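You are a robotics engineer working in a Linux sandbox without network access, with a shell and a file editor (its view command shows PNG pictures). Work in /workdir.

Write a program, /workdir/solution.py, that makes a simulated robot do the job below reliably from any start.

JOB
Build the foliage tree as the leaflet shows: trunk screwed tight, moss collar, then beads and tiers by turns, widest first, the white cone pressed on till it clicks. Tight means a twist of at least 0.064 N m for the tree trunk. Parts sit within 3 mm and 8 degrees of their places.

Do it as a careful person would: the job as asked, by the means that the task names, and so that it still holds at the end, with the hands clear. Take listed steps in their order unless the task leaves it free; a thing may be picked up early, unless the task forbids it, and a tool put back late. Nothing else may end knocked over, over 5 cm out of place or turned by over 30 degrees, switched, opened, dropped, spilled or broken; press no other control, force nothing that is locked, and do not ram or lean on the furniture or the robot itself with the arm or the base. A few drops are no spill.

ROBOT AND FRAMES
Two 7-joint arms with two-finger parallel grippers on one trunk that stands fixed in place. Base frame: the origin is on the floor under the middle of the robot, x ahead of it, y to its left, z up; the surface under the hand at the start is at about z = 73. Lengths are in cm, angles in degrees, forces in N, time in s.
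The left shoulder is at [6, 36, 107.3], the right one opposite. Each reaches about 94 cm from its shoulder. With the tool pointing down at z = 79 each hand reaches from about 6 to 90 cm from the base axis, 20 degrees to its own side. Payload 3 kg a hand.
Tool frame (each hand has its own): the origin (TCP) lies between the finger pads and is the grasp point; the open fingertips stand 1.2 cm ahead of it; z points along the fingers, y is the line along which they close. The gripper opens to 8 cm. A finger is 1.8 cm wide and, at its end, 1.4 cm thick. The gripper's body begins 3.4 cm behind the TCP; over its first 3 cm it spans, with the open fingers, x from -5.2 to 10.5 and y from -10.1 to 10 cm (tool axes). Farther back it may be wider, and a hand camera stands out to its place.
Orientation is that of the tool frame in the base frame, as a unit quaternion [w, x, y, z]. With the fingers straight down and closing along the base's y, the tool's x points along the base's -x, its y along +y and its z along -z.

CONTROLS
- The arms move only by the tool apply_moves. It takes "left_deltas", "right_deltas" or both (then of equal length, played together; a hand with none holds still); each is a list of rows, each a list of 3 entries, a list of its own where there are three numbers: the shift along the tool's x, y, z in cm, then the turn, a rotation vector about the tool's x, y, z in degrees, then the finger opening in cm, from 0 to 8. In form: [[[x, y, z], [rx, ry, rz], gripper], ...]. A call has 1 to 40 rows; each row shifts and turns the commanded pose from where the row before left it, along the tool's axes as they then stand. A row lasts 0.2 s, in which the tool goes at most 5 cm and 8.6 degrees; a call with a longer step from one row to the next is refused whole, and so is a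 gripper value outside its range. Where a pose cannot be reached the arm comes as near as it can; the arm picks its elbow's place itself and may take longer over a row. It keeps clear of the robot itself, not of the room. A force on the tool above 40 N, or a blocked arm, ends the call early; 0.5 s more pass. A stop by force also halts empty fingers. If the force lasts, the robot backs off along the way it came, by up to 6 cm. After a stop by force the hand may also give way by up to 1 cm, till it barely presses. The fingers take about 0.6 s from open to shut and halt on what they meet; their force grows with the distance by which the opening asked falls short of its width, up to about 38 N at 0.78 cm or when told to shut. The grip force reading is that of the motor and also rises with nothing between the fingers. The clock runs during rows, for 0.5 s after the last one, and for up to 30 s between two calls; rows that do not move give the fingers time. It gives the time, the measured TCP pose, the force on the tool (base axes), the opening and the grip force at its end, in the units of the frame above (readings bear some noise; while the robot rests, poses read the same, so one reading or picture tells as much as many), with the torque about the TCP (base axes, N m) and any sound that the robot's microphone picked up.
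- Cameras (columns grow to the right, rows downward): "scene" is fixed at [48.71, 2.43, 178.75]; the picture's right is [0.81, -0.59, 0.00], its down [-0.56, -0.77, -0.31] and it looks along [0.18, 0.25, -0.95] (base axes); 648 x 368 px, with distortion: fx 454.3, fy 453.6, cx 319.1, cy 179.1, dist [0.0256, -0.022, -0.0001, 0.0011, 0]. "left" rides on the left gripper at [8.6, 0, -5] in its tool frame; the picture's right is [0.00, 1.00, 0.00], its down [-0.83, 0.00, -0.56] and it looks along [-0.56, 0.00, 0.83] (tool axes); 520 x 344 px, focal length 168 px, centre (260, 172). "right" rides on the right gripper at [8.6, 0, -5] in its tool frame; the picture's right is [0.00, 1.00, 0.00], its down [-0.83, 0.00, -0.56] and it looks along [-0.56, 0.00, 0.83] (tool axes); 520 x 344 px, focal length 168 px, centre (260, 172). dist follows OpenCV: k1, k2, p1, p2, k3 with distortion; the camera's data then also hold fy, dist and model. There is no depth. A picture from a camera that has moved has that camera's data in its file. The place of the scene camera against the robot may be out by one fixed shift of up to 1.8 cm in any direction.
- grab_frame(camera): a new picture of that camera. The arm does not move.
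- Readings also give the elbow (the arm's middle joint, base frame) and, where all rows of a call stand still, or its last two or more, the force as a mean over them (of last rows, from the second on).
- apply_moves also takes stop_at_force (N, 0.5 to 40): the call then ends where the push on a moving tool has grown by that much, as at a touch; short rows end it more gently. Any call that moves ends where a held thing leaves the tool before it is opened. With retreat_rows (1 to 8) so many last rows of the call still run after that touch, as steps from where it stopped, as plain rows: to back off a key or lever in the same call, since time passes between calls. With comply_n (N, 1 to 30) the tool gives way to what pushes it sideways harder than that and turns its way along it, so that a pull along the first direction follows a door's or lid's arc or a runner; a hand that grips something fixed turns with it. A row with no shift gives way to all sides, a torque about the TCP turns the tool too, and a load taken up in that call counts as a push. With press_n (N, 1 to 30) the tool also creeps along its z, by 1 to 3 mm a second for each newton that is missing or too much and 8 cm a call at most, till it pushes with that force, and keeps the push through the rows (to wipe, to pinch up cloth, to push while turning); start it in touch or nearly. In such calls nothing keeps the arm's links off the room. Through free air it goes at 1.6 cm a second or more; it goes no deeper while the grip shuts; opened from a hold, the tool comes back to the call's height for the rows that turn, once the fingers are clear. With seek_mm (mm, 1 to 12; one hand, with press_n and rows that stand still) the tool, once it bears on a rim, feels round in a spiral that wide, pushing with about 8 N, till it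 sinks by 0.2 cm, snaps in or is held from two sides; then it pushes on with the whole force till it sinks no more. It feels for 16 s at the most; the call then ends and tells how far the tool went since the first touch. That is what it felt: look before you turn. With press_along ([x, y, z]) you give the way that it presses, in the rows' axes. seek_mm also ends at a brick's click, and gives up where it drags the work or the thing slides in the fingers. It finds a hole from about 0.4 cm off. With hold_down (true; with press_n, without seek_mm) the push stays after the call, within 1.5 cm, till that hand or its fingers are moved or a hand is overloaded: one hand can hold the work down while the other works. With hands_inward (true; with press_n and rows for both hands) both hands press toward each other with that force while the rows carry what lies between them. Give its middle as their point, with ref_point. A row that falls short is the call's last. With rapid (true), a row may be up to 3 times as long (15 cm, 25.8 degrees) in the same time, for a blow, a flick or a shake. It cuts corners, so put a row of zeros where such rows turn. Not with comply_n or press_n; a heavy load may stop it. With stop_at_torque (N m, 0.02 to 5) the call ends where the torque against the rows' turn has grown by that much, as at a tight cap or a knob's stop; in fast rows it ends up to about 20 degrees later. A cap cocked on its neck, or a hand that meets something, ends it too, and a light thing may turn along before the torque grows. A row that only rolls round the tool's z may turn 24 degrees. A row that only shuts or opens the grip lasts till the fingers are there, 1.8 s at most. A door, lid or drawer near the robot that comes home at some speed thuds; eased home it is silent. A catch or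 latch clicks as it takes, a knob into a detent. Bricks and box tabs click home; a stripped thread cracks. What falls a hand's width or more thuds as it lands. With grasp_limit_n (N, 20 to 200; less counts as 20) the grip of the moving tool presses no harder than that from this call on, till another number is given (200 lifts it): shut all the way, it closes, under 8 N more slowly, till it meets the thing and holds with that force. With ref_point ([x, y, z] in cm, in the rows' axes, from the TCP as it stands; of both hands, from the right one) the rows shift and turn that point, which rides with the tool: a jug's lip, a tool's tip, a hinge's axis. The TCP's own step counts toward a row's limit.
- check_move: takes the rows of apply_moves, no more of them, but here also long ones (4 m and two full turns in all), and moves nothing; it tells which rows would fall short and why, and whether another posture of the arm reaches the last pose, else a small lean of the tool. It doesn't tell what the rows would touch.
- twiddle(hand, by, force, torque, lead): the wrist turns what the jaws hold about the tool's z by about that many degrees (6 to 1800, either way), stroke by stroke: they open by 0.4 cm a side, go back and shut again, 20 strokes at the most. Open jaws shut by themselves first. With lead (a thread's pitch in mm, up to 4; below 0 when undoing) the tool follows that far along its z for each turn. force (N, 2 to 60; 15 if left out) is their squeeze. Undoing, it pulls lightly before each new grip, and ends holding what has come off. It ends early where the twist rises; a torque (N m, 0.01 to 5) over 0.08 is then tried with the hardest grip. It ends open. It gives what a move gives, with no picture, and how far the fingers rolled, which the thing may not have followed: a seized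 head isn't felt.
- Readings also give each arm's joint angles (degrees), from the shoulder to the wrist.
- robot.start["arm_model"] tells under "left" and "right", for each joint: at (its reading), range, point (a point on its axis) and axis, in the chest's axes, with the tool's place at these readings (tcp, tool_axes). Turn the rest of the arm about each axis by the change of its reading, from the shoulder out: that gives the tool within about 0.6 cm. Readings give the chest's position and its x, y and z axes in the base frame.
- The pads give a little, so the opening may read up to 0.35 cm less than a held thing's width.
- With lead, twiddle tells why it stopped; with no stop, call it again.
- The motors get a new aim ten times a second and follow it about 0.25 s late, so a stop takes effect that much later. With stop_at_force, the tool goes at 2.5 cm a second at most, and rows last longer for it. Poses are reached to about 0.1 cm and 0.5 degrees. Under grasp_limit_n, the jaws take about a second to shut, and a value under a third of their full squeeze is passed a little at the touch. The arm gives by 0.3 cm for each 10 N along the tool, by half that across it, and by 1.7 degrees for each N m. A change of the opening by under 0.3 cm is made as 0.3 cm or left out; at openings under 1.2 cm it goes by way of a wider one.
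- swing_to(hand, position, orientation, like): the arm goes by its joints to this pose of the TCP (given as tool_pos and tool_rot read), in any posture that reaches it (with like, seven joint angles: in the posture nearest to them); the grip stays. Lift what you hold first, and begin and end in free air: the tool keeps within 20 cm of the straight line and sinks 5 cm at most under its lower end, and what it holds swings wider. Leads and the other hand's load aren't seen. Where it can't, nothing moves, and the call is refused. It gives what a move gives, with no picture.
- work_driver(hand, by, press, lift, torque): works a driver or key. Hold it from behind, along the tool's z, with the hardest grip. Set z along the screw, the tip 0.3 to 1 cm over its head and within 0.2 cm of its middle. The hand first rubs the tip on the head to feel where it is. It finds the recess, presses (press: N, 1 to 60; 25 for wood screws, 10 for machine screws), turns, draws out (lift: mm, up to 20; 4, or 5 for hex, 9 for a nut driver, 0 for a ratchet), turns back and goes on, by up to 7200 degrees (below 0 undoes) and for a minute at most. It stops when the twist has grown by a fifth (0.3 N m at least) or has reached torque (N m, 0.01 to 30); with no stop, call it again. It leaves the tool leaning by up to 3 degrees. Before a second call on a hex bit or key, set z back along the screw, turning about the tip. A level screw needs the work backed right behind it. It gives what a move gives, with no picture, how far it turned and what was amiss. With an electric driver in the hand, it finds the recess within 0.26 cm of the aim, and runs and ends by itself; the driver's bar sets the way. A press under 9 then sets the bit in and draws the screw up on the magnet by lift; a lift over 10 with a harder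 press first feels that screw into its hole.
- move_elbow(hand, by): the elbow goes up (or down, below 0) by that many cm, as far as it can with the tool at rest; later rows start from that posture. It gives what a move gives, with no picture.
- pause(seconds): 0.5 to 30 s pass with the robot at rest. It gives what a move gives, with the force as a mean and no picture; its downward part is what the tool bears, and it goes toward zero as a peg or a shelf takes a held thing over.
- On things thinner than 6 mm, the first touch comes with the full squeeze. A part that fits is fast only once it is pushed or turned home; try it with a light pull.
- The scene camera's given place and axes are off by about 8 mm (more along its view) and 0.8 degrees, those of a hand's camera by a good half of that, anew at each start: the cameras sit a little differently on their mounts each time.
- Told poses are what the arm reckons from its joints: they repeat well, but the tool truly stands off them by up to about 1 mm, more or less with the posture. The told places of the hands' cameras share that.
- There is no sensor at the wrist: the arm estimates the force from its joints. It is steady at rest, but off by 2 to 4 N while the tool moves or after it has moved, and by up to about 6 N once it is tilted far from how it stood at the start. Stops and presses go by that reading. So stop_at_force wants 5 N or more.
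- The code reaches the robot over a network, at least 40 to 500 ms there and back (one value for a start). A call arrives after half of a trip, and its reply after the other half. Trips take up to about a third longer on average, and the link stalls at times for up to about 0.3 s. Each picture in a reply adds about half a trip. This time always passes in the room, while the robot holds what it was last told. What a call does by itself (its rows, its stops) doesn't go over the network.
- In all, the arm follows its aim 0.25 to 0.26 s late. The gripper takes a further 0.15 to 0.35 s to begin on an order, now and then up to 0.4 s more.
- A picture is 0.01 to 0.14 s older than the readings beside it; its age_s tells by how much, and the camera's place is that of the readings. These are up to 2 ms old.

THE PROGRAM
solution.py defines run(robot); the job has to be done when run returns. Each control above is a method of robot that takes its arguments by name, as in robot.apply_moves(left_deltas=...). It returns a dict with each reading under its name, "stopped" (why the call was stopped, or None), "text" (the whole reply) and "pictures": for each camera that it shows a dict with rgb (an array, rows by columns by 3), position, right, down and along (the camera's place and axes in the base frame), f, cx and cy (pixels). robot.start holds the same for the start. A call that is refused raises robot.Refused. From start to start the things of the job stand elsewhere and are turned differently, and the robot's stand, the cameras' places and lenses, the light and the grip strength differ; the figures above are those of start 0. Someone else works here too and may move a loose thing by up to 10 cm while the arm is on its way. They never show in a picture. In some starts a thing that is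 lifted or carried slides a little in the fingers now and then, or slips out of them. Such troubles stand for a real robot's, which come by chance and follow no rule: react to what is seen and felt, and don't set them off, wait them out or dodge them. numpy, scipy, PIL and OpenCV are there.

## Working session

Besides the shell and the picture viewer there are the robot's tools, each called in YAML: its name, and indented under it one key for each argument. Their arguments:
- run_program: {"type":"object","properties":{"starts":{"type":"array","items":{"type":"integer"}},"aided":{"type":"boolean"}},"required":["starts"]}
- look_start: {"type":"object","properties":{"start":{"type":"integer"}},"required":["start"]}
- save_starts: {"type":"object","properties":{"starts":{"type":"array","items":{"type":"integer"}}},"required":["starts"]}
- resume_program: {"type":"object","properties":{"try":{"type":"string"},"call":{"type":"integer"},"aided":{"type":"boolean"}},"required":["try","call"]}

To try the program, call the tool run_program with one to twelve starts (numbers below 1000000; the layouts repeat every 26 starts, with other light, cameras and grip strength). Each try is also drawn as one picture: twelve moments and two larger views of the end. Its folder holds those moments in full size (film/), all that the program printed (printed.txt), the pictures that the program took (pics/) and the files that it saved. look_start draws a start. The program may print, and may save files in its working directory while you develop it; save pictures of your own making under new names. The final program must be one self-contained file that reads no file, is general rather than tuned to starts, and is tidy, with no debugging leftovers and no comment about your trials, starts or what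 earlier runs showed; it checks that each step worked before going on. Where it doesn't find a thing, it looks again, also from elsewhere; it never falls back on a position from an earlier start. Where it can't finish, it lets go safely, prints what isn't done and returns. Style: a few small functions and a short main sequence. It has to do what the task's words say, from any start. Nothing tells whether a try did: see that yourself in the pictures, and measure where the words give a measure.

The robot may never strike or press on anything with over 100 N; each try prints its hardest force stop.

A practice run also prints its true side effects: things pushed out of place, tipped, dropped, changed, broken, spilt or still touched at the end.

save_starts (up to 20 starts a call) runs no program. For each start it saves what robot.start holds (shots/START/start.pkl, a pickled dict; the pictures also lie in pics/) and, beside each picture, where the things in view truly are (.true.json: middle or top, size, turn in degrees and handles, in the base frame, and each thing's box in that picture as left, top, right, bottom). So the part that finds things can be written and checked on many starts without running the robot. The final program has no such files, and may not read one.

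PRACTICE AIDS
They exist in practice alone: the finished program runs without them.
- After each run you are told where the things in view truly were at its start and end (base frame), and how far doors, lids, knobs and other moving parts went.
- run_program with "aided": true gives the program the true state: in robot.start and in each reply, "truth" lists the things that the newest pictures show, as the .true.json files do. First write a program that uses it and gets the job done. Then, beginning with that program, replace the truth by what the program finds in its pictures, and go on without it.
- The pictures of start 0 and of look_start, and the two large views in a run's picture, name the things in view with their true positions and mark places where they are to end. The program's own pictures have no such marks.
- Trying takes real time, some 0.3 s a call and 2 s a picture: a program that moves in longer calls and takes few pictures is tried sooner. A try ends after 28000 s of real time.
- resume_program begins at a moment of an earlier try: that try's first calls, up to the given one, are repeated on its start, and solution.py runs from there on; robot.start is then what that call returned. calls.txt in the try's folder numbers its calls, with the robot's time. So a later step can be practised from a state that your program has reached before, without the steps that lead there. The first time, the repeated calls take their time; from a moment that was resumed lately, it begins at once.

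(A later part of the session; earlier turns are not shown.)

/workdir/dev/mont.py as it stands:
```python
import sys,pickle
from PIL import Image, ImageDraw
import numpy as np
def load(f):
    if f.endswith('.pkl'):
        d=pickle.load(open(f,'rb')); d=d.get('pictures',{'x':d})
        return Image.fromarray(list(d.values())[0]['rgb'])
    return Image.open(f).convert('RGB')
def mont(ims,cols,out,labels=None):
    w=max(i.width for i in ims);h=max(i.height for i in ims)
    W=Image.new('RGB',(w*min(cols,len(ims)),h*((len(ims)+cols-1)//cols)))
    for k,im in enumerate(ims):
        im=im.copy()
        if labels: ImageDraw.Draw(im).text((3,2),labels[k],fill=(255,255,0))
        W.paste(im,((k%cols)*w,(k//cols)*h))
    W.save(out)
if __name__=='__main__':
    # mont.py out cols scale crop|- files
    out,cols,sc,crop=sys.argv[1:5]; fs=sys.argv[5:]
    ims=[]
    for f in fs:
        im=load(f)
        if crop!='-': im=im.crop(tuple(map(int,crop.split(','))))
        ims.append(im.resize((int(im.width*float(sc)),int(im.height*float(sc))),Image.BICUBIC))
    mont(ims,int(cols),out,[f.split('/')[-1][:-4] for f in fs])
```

```bash
cd /workdir; for d in runs/010_start10[123]; do echo $d; grep 'held' $d/printed.txt | grep -v '#' | sed -e 's/  held //; s/loc //' | awk '/^shut/{s=$0;next} {print s " => " $0; s=""}' | sed -e 's/shut //; s/carried [a-z]* //; s/  */ /g' | grep -v '^ =>' | tr '\n' ';' | sed -e 's/;/\n/g' | cut -c1-110; done; sed -n '/PICK trunk/,/screwed/p' runs/010_start101/printed.txt | head -24 | tail -16 | sed -e 's/ q \[[^]]*\]//' | cut -c1-200
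```

```text
runs/010_start101
bead [-0.33 -0.02 0.92] tilt 0 gap 2.34 => [-0.3 0.01 0.88] tilt 1 gap 2.34
bead [-0.1 0.01 0.88] tilt 0 gap 2.34 => [-0.14 -0.07 1.02] tilt 0 gap 2.34
bead [-0.19 -0.02 0.94] tilt 0 gap 2.45 => [-0.21 0.02 0.91] tilt 0 gap 2.45
topper [-0.03 0.02 -0.54] tilt 0 gap 2.02 => [-5.41 1.36 14.64] tilt 95 gap 0.0
trunk [-0.09 0. 5.02] tilt 0 gap 1.51 => [-0.48 -0.17 6.09] tilt 3 gap 1.51
collar [-0.2 0.01 1. ] tilt 0 gap 5.0 => [-0.15 0.04 0.99] tilt 0 gap 5.0
bead [-0.11 -0.04 0.98] tilt 0 gap 2.45 => [-0.16 0.05 1.02] tilt 0 gap 2.45
widest [-0.72 0.04 1.87] tilt 0 gap 2.63 => [-0.72 0.05 1.95] tilt 0 gap 2.63
bead [-0.15 0.02 0.82] tilt 0 gap 2.48 => [-0.14 -0.03 0.87] tilt 1 gap 2.48
wide [-0.81 0.03 1.5 ] tilt 0 gap 2.63 => [-0.78 0.02 1.55] tilt 1 gap 2.63
bead [-0.29 0.06 0.9 ] tilt 0 gap 2.45 => [-0.22 -0. 0.85] tilt 0 gap 2.45
middle [-0.57 0.05 1.84] tilt 0 gap 2.59 => [-0.64 0.02 1.82] tilt 0 gap 2.59
bead [-0.21 0.06 0.84] tilt 1 gap 2.45 => [-0.19 0.01 0.87] tilt 2 gap 2.45
narrow [-0.3 -0.03 1.56] tilt 0 gap 2.59 => [-0.34 -0.02 1.59] tilt 0 gap 2.52
bead [-0.25 -0.01 0.74] tilt 3 gap 2.52 => [-0.22 0.01 0.79] tilt 2 gap 2.48
narrowest [-0.32 -0.01 1.79] tilt 0 gap 2.63 => [-0.32 -0.04 1.79] tilt 0 gap 2.63
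topper [0.03 0.05 0.44] tilt 90 gap 1.91 => [-0.02 0.07 0.41] tilt 90 gap 1.91
runs/010_start102
bead [-0.25 -0.05 0.82] tilt 0 gap 2.34 => [-0.63 -0.11 2.09] tilt 0 gap 2.34
bead [-0.17 0.08 0.81] tilt 1 gap 2.34 => [-0.05 -0.04 0.77] tilt 1 gap 2.34
bead [-0.24 -0.01 0.92] tilt 1 gap 2.47 => [-0.33 -0.07 0.88] tilt 1 gap 2.47
topper [ 0.1 -0.04 -0.52] tilt 0 gap 2.02 => [-0.02 -0.02 -0.52] tilt 0 gap 2.0
trunk [ 0.06 -0.02 4.99] tilt 0 gap 1.52 => [-0.04 0.02 5.08] tilt 0 gap 1.52
collar [-0.34 -0.02 1.04] tilt 0 gap 4.97 => [-0.35 -0.07 1.02] tilt 0 gap 4.97
bead [-0.28 -0.04 0.86] tilt 1 gap 2.34 => [-0.24 0.01 0.85] tilt 1 gap 2.34
widest [-0.7 -0.01 1.84] tilt 0 gap 2.67 => [-0.63 0.05 1.89] tilt 1 gap 2.67
bead [-0.16 0.08 0.82] tilt 0 gap 2.5 => [-0.18 -0. 0.83] tilt 0 gap 2.5
wide [-0.92 -0.04 1.51] tilt 0 gap 2.64 => [-0.89 -0.05 1.46] tilt 0 gap 2.64
bead [-0.33 -0.06 0.87] tilt 1 gap 2.46 => [-0.3 -0.06 0.96] tilt 1 gap 2.46
middle [-0.66 -0.05 1.87] tilt 0 gap 2.61 => [ 5.5 15.89 25.95] tilt 0 gap 0.0
middle [-0.69 0. 1.96] tilt 0 gap 2.5 => [-0.71 -0.01 1.95] tilt 0 gap 2.5
bead [-0.14 -0.07 0.84] tilt 0 gap 2.43 => [-0.12 0.01 0.93] tilt 0 gap 2.43
narrow [-0.24 -0.01 1.65] tilt 0 gap 2.61 => [-0.26 0.04 1.64] tilt 0 gap 2.61
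bead [-0.14 0.03 0.99] tilt 0 gap 2.5 => [-0.23 0.05 1.01] tilt 0 gap 2.5
narrowest [-0.29 0.02 1.82] tilt 1 gap 2.64 => [-0.28 0.07 1.84] tilt 1 gap 2.63
topper [ 0.02 -0.02 -0.66] tilt 1 gap 2.0 => [ 0.09 0.04 -0.72] tilt 0 gap 2.0
runs/010_start103
bead [-0.4 0.12 0.94] tilt 0 gap 2.34 => [-0.49 0.04 1.18] tilt 1 gap 2.32
bead [-0.31 -0.15 0.81] tilt 0 gap 2.34 => [-0.5 -0.1 0.71] tilt 1 gap 2.34
bead [-0.02 -0.1 0.85] tilt 0 gap 2.35 => [-0.03 -0.02 0.85] tilt 0 gap 2.34
topper [ 0.06 0.04 -0.53] tilt 0 gap 2.0 => [ 0.17 0.06 -0.47] tilt 0 gap 2.0
trunk [0.05 0.13 4.99] tilt 0 gap 1.53 => [-0.04 0.08 4.97] tilt 0 gap 1.53
collar [-0.32 0.04 0.96] tilt 0 gap 4.91 => [-0.36 -0. 0.93] tilt 0 gap 4.91
bead [-0.3 -0.02 0.87] tilt 1 gap 2.34 => [-0.36 -0.08 1.26] tilt 2 gap 2.32
widest [-0.63 0.04 1.81] tilt 0 gap 2.65 => [-0.55 -0.05 1.82] tilt 0 gap 2.65
bead [-0.17 -0.12 0.84] tilt 1 gap 2.51 => [-0.17 -0.12 0.81] tilt 1 gap 2.51
wide [-0.88 0.18 1.52] tilt 0 gap 2.65 => [-0.95 0.06 1.5 ] tilt 1 gap 2.65
bead [-0.29 0.09 0.79] tilt 3 gap 2.46 => [-0.29 0.07 0.83] tilt 2 gap 2.46
middle [-0.67 0.14 1.83] tilt 1 gap 2.59 => [-0.72 0.11 1.87] tilt 1 gap 2.59
bead [-0.14 0.03 0.83] tilt 0 gap 2.34 => [-0.08 0.09 0.86] tilt 0 gap 2.34
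narrow [-0.22 -0.12 1.5 ] tilt 1 gap 2.6 => [-0.31 -0.1 1.51] tilt 1 gap 2.6
bead [-0.14 -0.04 0.83] tilt 1 gap 2.51 => [-0.12 -0.06 0.94] tilt 0 gap 2.49
narrowest [-0.24 -0.06 1.87] tilt 0 gap 2.63 => [-0.25 -0.1 1.82] tilt 1 gap 2.63
topper [ 0.11 -0.06 -0.5 ] tilt 0 gap 2.0 => [ 0.15 -0.03 -0.54] tilt 0 gap 2.0
  #89 135s apply l [67.78, 16.05, 86.72] gap 1.51 gf 40.9 F [0.6, 1.5, 0.9] 
  held shut trunk loc [-0.09  0.    5.02] tilt 0 gap 1.51
  #91 137s apply l [67.82, 16.01, 101.09] gap 1.51 gf 41.0 F [2.7, 1.1, 0.7] 
  #92 138s apply l [67.65, 27.39, 101.0] gap 1.51 gf 41.3 F [1.0, 2.1, 0.8] 
  #93 140s apply l [67.72, 27.54, 93.19] gap 1.51 gf 40.8 F [2.1, 1.1, -1.0] 
  held carried trunk loc [-0.48 -0.17  6.09] tilt 3 gap 1.51
  #96 142s apply l [68.09, 27.73, 92.52] gap 1.51 gf 40.8 F [1.7, 1.7, 0.4] 
  #97 142s apply l [68.2, 27.74, 92.62] gap 1.51 gf 40.8 F [1.5, 3.4, 0.4] 
  #98 145s apply l [68.32, 27.79, 92.12] gap 1.51 gf 41.3 F [4.1, 3.4, 1.6] stopped in row 7 (left hand): the force on the tool changed by as much as was asked; the c
  #99 204s twidd l [67.62, 27.47, 91.86] gap 2.52 gf 0.0 F [2.2, 2.1, 0.5] fingers rolled: 970.0 | strokes: 6
  #100 228s twidd l [67.62, 27.46, 91.82] gap 2.52 gf 0.0 F [1.4, 1.4, 0.8] fingers rolled: 112.0 | strokes: 3 | stopped: the twist at the wrist rose to the torque asked for
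[{'kind': 'trunk', 'p': array([67.6, 27.5, 85.7]), 'tilt': 0, 'z': [78.1, 93.3], 'yaw': -85.0}, {'kind': 'base', 'p': array([67.6, 27.5, 76.8]), 'tilt': 0, 'z': [74.1, 79.5], 'yaw': -91.0}]
  #102 230s apply l [67.66, 27.48, 101.05] gap 7.99 gf 0.0 F [1.7, 0.5, 1.5] 
PICK collar [67.2 40.  74.6] room 3.4 lean 10.0 low [ -9.  40.   5. 112. -29.  27. -87.]
  #103 232s swing l [67.2, 40.05, 100.99] gap 7.99 gf 0.2 F [2.3, 1.5, 2.6] 
  #104 234s apply l [67.27, 39.98, 80.18] gap 7.99 gf 0.2 F [2.7, 2.4, 2.5] 
```

```bash
cd /workdir; cat > dev/logs.py <<'EOF'
import pickle,glob,cv2,numpy as np,sys
sys.path.insert(0,'/workdir/dev')
from mont import mont
from PIL import Image
from scipy.spatial.transform import Rotation
np.set_printoptions(precision=2,suppress=True,linewidth=200)
NAMES = {"moss collar": "collar", "spacer bead": "bead", "white cone topper": "topper", "tree trunk": "trunk", "concrete tree base": "base",
         **{k + " tier": k for k in ("widest", "wide", "middle", "narrow", "narrowest")}}
def load(run):
    d=pickle.load(open(glob.glob(f'/workdir/runs/*{run}/log.pkl')[-1],'rb'))
    for e in d['log']:
        e['pic']['rgb']=cv2.imdecode(e['pic']['rgb'],cv2.IMREAD_COLOR)
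        h=e['cam'] if e['cam']!='scene' else 'left'
        e['pos']=np.array(e['state'][h+'_tool_pos']); e['rot']=Rotation.from_quat(np.roll(e['state'][h+'_tool_rot'],-1)).as_matrix(); e['gap']=e['state'][h+'_finger_gap']
        e['things']=[dict(kind=NAMES[t['name']],p=np.array(t['centre']),tilt=t['tilt'],z=t['foot_top_z'],yaw=t['yaw']) for t in e['truth'] or [] if t['name'] in NAMES]
    return d['log']
def show(ims,cols,labels=None,crop=None,sc=1,out='/workdir/pics/v.png'):
    o=[]
    for im in ims:
        if crop: im=im[crop[1]:crop[3],crop[0]:crop[2]]
        o.append(Image.fromarray(cv2.resize(np.ascontiguousarray(im),None,fx=sc,fy=sc,interpolation=cv2.INTER_CUBIC) if sc!=1 else im))
    mont(o,cols,out,labels)
EOF
python3 -c "
import sys; sys.path.insert(0,'dev')
from logs import *
A=[load(r) for r in ('010_start101','010_start102','010_start103')]
E=[[e for e in a if e['tag']==t][k] for t,k in (('survey',1),('look widest',0)) for a in A]
show([e['pic']['rgb'] for e in E],3)
E=[[e for e in a if e['tag']==t][k] for a in A for t,k in (('carried bead',4),('carried widest',0),('carried wide',0),('carried middle',-1),('carried topper',-1),('placed narrow',0))]
show([e['pic']['rgb'] for e in E],6,crop=(190,130,330,300),sc=2,out='pics/v2.png')
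"
```

```text
(no output)
```

View /workdir/pics/v.png

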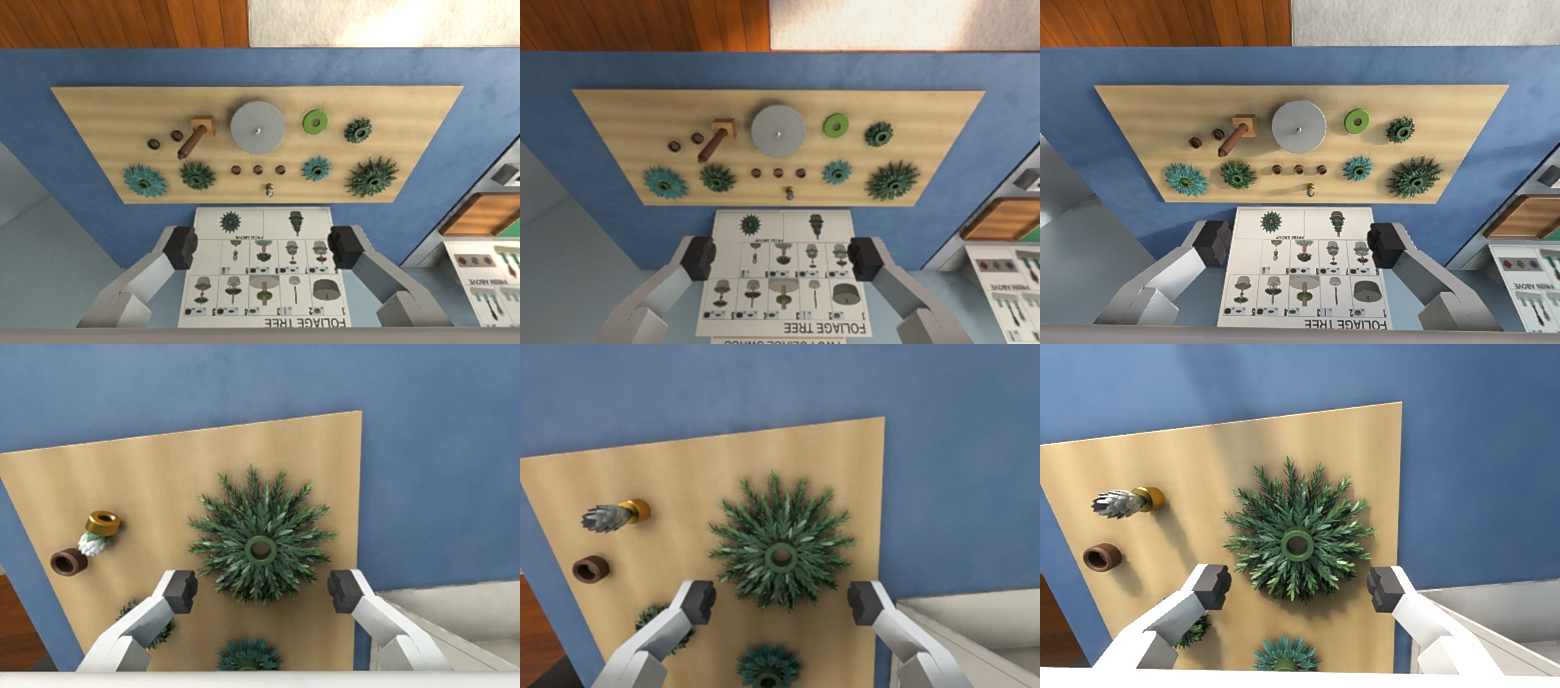

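View /workdir/pics/v2.png

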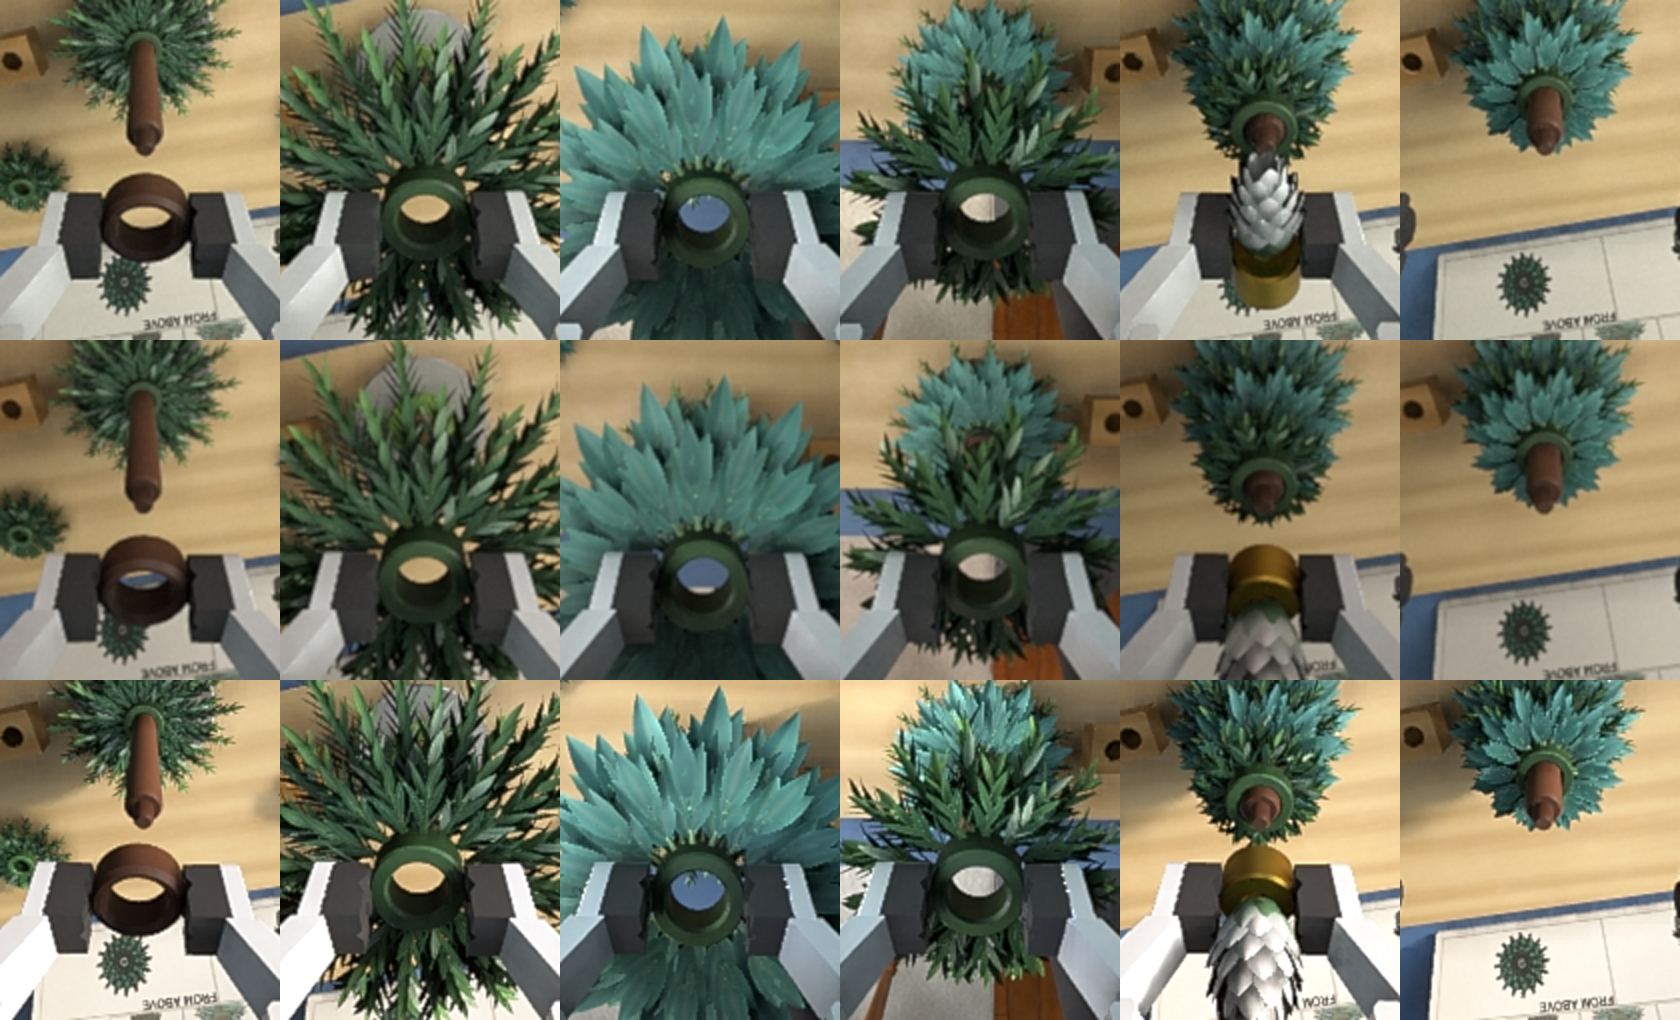

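```bash
cd /workdir && ls -la . dev runs | head -80 && cat dev/motion.py
```

```text
.:
total 48
drwxr-xr-x  7 agent agent  4096 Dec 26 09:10 .
drwxr-xr-x 22 root  root   4096 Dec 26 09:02 ..
drwxr-xr-x  2 agent agent  4096 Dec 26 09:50 dev
drwxr-xr-x  2 agent agent  4096 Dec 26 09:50 pics
drwxr-xr-x 12 agent agent  4096 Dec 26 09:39 runs
drwxr-xr-x 28 agent agent  4096 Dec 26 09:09 shots
-rw-r--r--  1 agent agent 16757 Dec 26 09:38 solution.py
drwxr-xr-x  3 agent agent  4096 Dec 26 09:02 start0

dev:
total 88
drwxr-xr-x 2 agent agent 4096 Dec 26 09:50 .
drwxr-xr-x 7 agent agent 4096 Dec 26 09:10 ..
-rw-r--r-- 1 agent agent 6793 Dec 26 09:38 aided.py
-rw-r--r-- 1 agent agent 1816 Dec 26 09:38 debug.py
-rw-r--r-- 1 agent agent 1162 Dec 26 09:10 e1.py
-rw-r--r-- 1 agent agent  729 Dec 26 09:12 e2.py
-rw-r--r-- 1 agent agent 1508 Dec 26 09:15 e3.py
-rw-r--r-- 1 agent agent 1488 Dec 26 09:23 e4.py
-rw-r--r-- 1 agent agent  607 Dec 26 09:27 e5.py
-rw-r--r-- 1 agent agent  741 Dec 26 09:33 e6.py
-rw-r--r-- 1 agent agent 2132 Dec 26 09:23 kin.py
-rw-r--r-- 1 agent agent 2965 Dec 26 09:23 lib0.py
-rw-r--r-- 1 agent agent 1372 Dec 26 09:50 logs.py
-rw-r--r-- 1 agent agent 1028 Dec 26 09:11 mont.py
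-rw-r--r-- 1 agent agent 8148 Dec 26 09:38 motion.py
-rw-r--r-- 1 agent agent  689 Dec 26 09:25 ov.py
-rw-r--r-- 1 agent agent 1017 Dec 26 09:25 ov2.py
-rw-r--r-- 1 agent agent 4300 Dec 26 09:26 plan0.py
-rw-r--r-- 1 agent agent 1335 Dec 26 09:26 plan1.py

runs:
total 48
drwxr-xr-x 12 agent agent 4096 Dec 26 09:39 .
drwxr-xr-x  7 agent agent 4096 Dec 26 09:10 ..
drwxr-xr-x  3 agent agent 4096 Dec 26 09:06 002_start1
drwxr-xr-x  4 agent agent 4096 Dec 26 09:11 004_start1
drwxr-xr-x  4 agent agent 4096 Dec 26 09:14 005_start1
drwxr-xr-x  4 agent agent 4096 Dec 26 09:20 006_start1
drwxr-xr-x  4 agent agent 4096 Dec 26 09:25 007_start4
drwxr-xr-x  4 agent agent 4096 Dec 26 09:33 008_start1
drwxr-xr-x  4 agent agent 4096 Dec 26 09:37 009_start1
drwxr-xr-x  4 agent agent 4096 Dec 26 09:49 010_start101
drwxr-xr-x  4 agent agent 4096 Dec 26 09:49 010_start102
drwxr-xr-x  4 agent agent 4096 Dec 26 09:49 010_start103
import numpy as np
import cv2
from scipy.spatial.transform import Rotation

UP = np.array([0.0, 0.0, 1.0])

# Balls that cover the arm. Forearm: along it from the wrist, sideways, radius. Hand: tool x, y, z, radius.
FOREARM = np.array([(0, 0, 5.6), (0, 4, 5.6), (0, 7.5, 5.6), (-5, 9.5, 3.5), (-9, 9, 3.5), (-13, 8.5, 3.5),
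                    (-18, 5, 5), (-22, 0, 6), (-28, 0, 6), (-34, 0, 6)], float)
HAND = np.array([(0, 0, -24.5, 4.8), (0, 0, -20.7, 5), (0, 0, -16, 4.8), (0, 0, -13.5, 4.8), (0, 6.5, -13.5, 2.5),
                 (9.6, 0, -6.6, 2.2), (6, 0, -8.2, 1.5)]
                + [(0, y, z, r) for y in (-8, -5, -2, 2, 5, 8) for z, r in ((-5.7, 2.6), (-8, 3.2))])


class Stuck(Exception):
    """A step that can't be done."""


def attitude(yaw, lean):
    """Tool axes for fingers down, camera on the side 'yaw' + 180; the hand leans away from the camera by 'lean'."""
    angles = np.stack(np.broadcast_arrays(yaw, lean), -1)
    return Rotation.from_euler("ZY", angles, degrees=True).as_matrix() @ np.diag([-1.0, 1.0, -1.0])


def tip_drop(lean):
    """How far the lowest edge of the fingertips lies under the TCP."""
    return 1.2 * np.cos(np.radians(lean)) + 0.9 * np.abs(np.sin(np.radians(lean)))


class Arm:
    """One arm: its readings, its kinematics and its moves in the base frame."""

    def __init__(self, robot, side):
        self.robot, self.side, self.state = robot, side, robot.start
        self.opening = min(8.0, self.gap)
        model, chest = robot.start["arm_model"][side], np.array(robot.start["chest position"])
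        axes = np.array(robot.start["chest axes"])
        self.pivots, self.tcp0 = np.array(model["point"]) @ axes + chest, np.array(model["tcp"]) @ axes + chest
        self.axes0, self.rot0 = np.array(model["axis"]) @ axes, (np.array(model["tool_axes"]) @ axes).T
        self.joints0, self.limits = np.array(model["at"]), np.array(model["range"])

    pos = property(lambda self: np.array(self.state[self.side + "_tool_pos"]))
    gap = property(lambda self: self.state[self.side + "_finger_gap"])
    joints = property(lambda self: np.array(self.state[self.side + "_joint angles"]))
    rot = property(lambda self: Rotation.from_quat(np.roll(self.state[self.side + "_tool_rot"], -1)).as_matrix())

    def forward(self, joints):
        """Joint pivots and axes, TCP and tool axes for many postures."""
        rot, shift, pivots, axes = np.tile(np.eye(3), (len(joints), 1, 1)), 0.0, [], []
        for pivot, axis, angle in zip(self.pivots, self.axes0, np.radians(joints - self.joints0).T):
            pivots.append(rot @ pivot + shift)
            axes.append(rot @ axis)
            rot = rot @ Rotation.from_rotvec(angle[:, None] * axis).as_matrix()
            shift = pivots[-1] - rot @ pivot
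        return np.stack(pivots, 1), np.stack(axes, 1), rot @ self.tcp0 + shift, rot @ self.rot0

    def inverse(self, pos, rot, joints):
        """Postures near 'joints' for many poses, and how far each stays from the joint limits (degrees)."""
        joints, mid = joints.copy(), self.limits[6].mean()
        for _ in range(16):
            pivots, axes, at, turned = self.forward(joints)
            miss = np.c_[(pos - at) / 20, Rotation.from_matrix(rot @ turned.swapaxes(1, 2)).as_rotvec()]
            jac = np.concatenate([np.cross(axes, at[:, None] - pivots) / 20, axes], 2)
            step = (jac @ np.linalg.solve(jac.swapaxes(1, 2) @ jac + 0.002 * np.eye(6), miss[..., None]))[..., 0]
            joints += np.degrees(step / np.maximum(1, 2 * np.abs(step).max(1, keepdims=True)))
            joints[:, 3] = joints[:, 3].clip(30, 170)
            joints[:, 6] = (joints[:, 6] - mid + 180) % 360 - 180 + mid
        spare = np.minimum(joints - self.limits[:, 0], self.limits[:, 1] - joints).min(1)
        spare = np.minimum(spare, 1.5 * (joints[:, 3] - 33))
        return joints, np.where(np.linalg.norm(miss, axis=1) < 0.005, spare, -99)

    def balls(self, joints, opening):
        """Centres and radii of the balls that cover forearm, hand and (the last four) fingers."""
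        pivots, axes, pos, rot = self.forward(joints)
        along = axes[:, 4] * np.sign(np.sum(axes[:, 4] * (pivots[:, 4] - pivots[:, 3]), 1))[:, None]
        forearm = pivots[:, None, 4] + FOREARM[:, :2] @ np.stack([along, -axes[:, 5]], 1)
        hand = np.r_[HAND, [(0, s * (opening / 2 + y), z, r) for s in (-1, 1) for y, z, r in ((0.7, 0, 1), (1.6, -2.2, 1.2))]]
        return np.concatenate([forearm, pos[:, None] + hand[:, :3] @ rot.swapaxes(1, 2)], 1), np.r_[FOREARM[:, 2], hand[:, 3]]

    def rows(self, rows, **options):
        self.state = self.robot.apply_moves(**{self.side + "_deltas": rows}, **options)
        return self.state["stopped"]

    def move(self, pos, rot=None, step=3.5, **options):
        """Go straight to a pose, 'step' cm a row. Returns why it stopped short, or None."""
        start, shift = self.rot, np.asarray(pos) - self.pos
        turn = Rotation.from_matrix(start.T @ (start if rot is None else rot)).as_rotvec()
        n = int(max(1, np.ceil(np.linalg.norm(shift) / step), np.ceil(np.degrees(np.linalg.norm(turn)) / 7)))
        rows = [[((start @ Rotation.from_rotvec(turn * i / n).as_matrix()).T @ shift / n).tolist(),
                 np.degrees(turn / n).tolist(), float(self.opening)] for i in range(n)]
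        for i in range(0, n, 40):
            if self.rows(rows[i:i + 40], **options):
                return self.state["stopped"]

    def settle(self, pos, rot, held=(0, 0, 0)):
        """Bring the tool point 'held' to 'pos' as exactly as the arm can."""
        for i in range(4):
            turn = rot if i == 0 else self.rot
            if self.move(pos - turn @ held, turn) or np.linalg.norm(self.pos + self.rot @ held - pos) < 0.05:
                break

    def swing(self, pos, rot, like):
        quat = np.roll(Rotation.from_matrix(rot).as_quat(), 1)
        self.state = self.robot.swing_to(hand=self.side, position=list(map(float, pos)), orientation=quat.tolist(),
                                         like=like.tolist())

    def grip(self, opening, **options):
        self.opening = float(np.clip(opening, 0, 8))
        self.rows([[[0, 0, 0], [0, 0, 0], self.opening]], **options)

    def picture(self):
        return self.robot.grab_frame(camera=self.side)["pictures"][self.side]


def clearance(centres, radii, columns, floor, wall):
    """Least gap between the balls and the columns (x, y, radius, top), the floor and the wall behind the board."""
    out = np.linalg.norm(centres[:, :, None, :2] - columns[:, :2], axis=-1) - columns[:, 2]
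    over = centres[:, :, None, 2] - columns[:, 3]
    gap = (np.hypot(out.clip(0), over.clip(0)) + np.maximum(out, over).clip(None, 0)).min(2)
    gap = np.minimum(gap, centres @ wall[:3] + wall[3]) - radii
    gap[:, :-4] = np.minimum(gap[:, :-4], centres[:, :-4, 2] - radii[:-4] - floor + 1)
    gap[:, -4:] = 3 * gap[:, -4:]
    return gap.min(1)


def plan(arm, xy, tip_z, high_z, opening, room, leans, liking=15):
    """The best way to stand with the fingertips at xy, tip_z, come down from high_z: room left, lean, axes, posture."""
    yaw, lean, elbow = (a.ravel() for a in np.meshgrid(np.arange(-180, 180, 12.0), leans, (-35, 0, 35)))
    rot, pos = attitude(yaw, lean), np.c_[np.tile(xy, (len(yaw), 1)), tip_z + tip_drop(lean)]
    sense = arm.axes0[0, 2]
    heading = np.degrees(np.arctan2(*(xy - arm.pivots[0, :2])[::-1]))
    seed = np.tile([0.0, 45, 0, 90, 0, 40, 0], (len(yaw), 1))
    seed[:, 0], seed[:, 2], seed[:, 6] = sense * heading - 0.7 * elbow, elbow, sense * (heading - yaw)
    low, spare = arm.inverse(pos, rot, seed)
    high, spare_high = arm.inverse(np.c_[pos[:, :2], np.full(len(pos), high_z)], rot, low)
    spare = np.minimum(spare, spare_high)
    gap = np.where(spare > 8, clearance(*arm.balls(low, opening), *room), -99)
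    score = (np.minimum(gap, 3) + 0.1 * np.minimum(gap, 5) + 0.04 * np.minimum(spare, 25) - 0.025 * np.abs(lean - liking)
             - 0.008 * np.abs(low[:, 2]) - 0.001 * np.abs(high - arm.joints).max(1))
    best = np.argmax(score)
    return gap[best], lean[best], rot[best], high[best], low[best]
```

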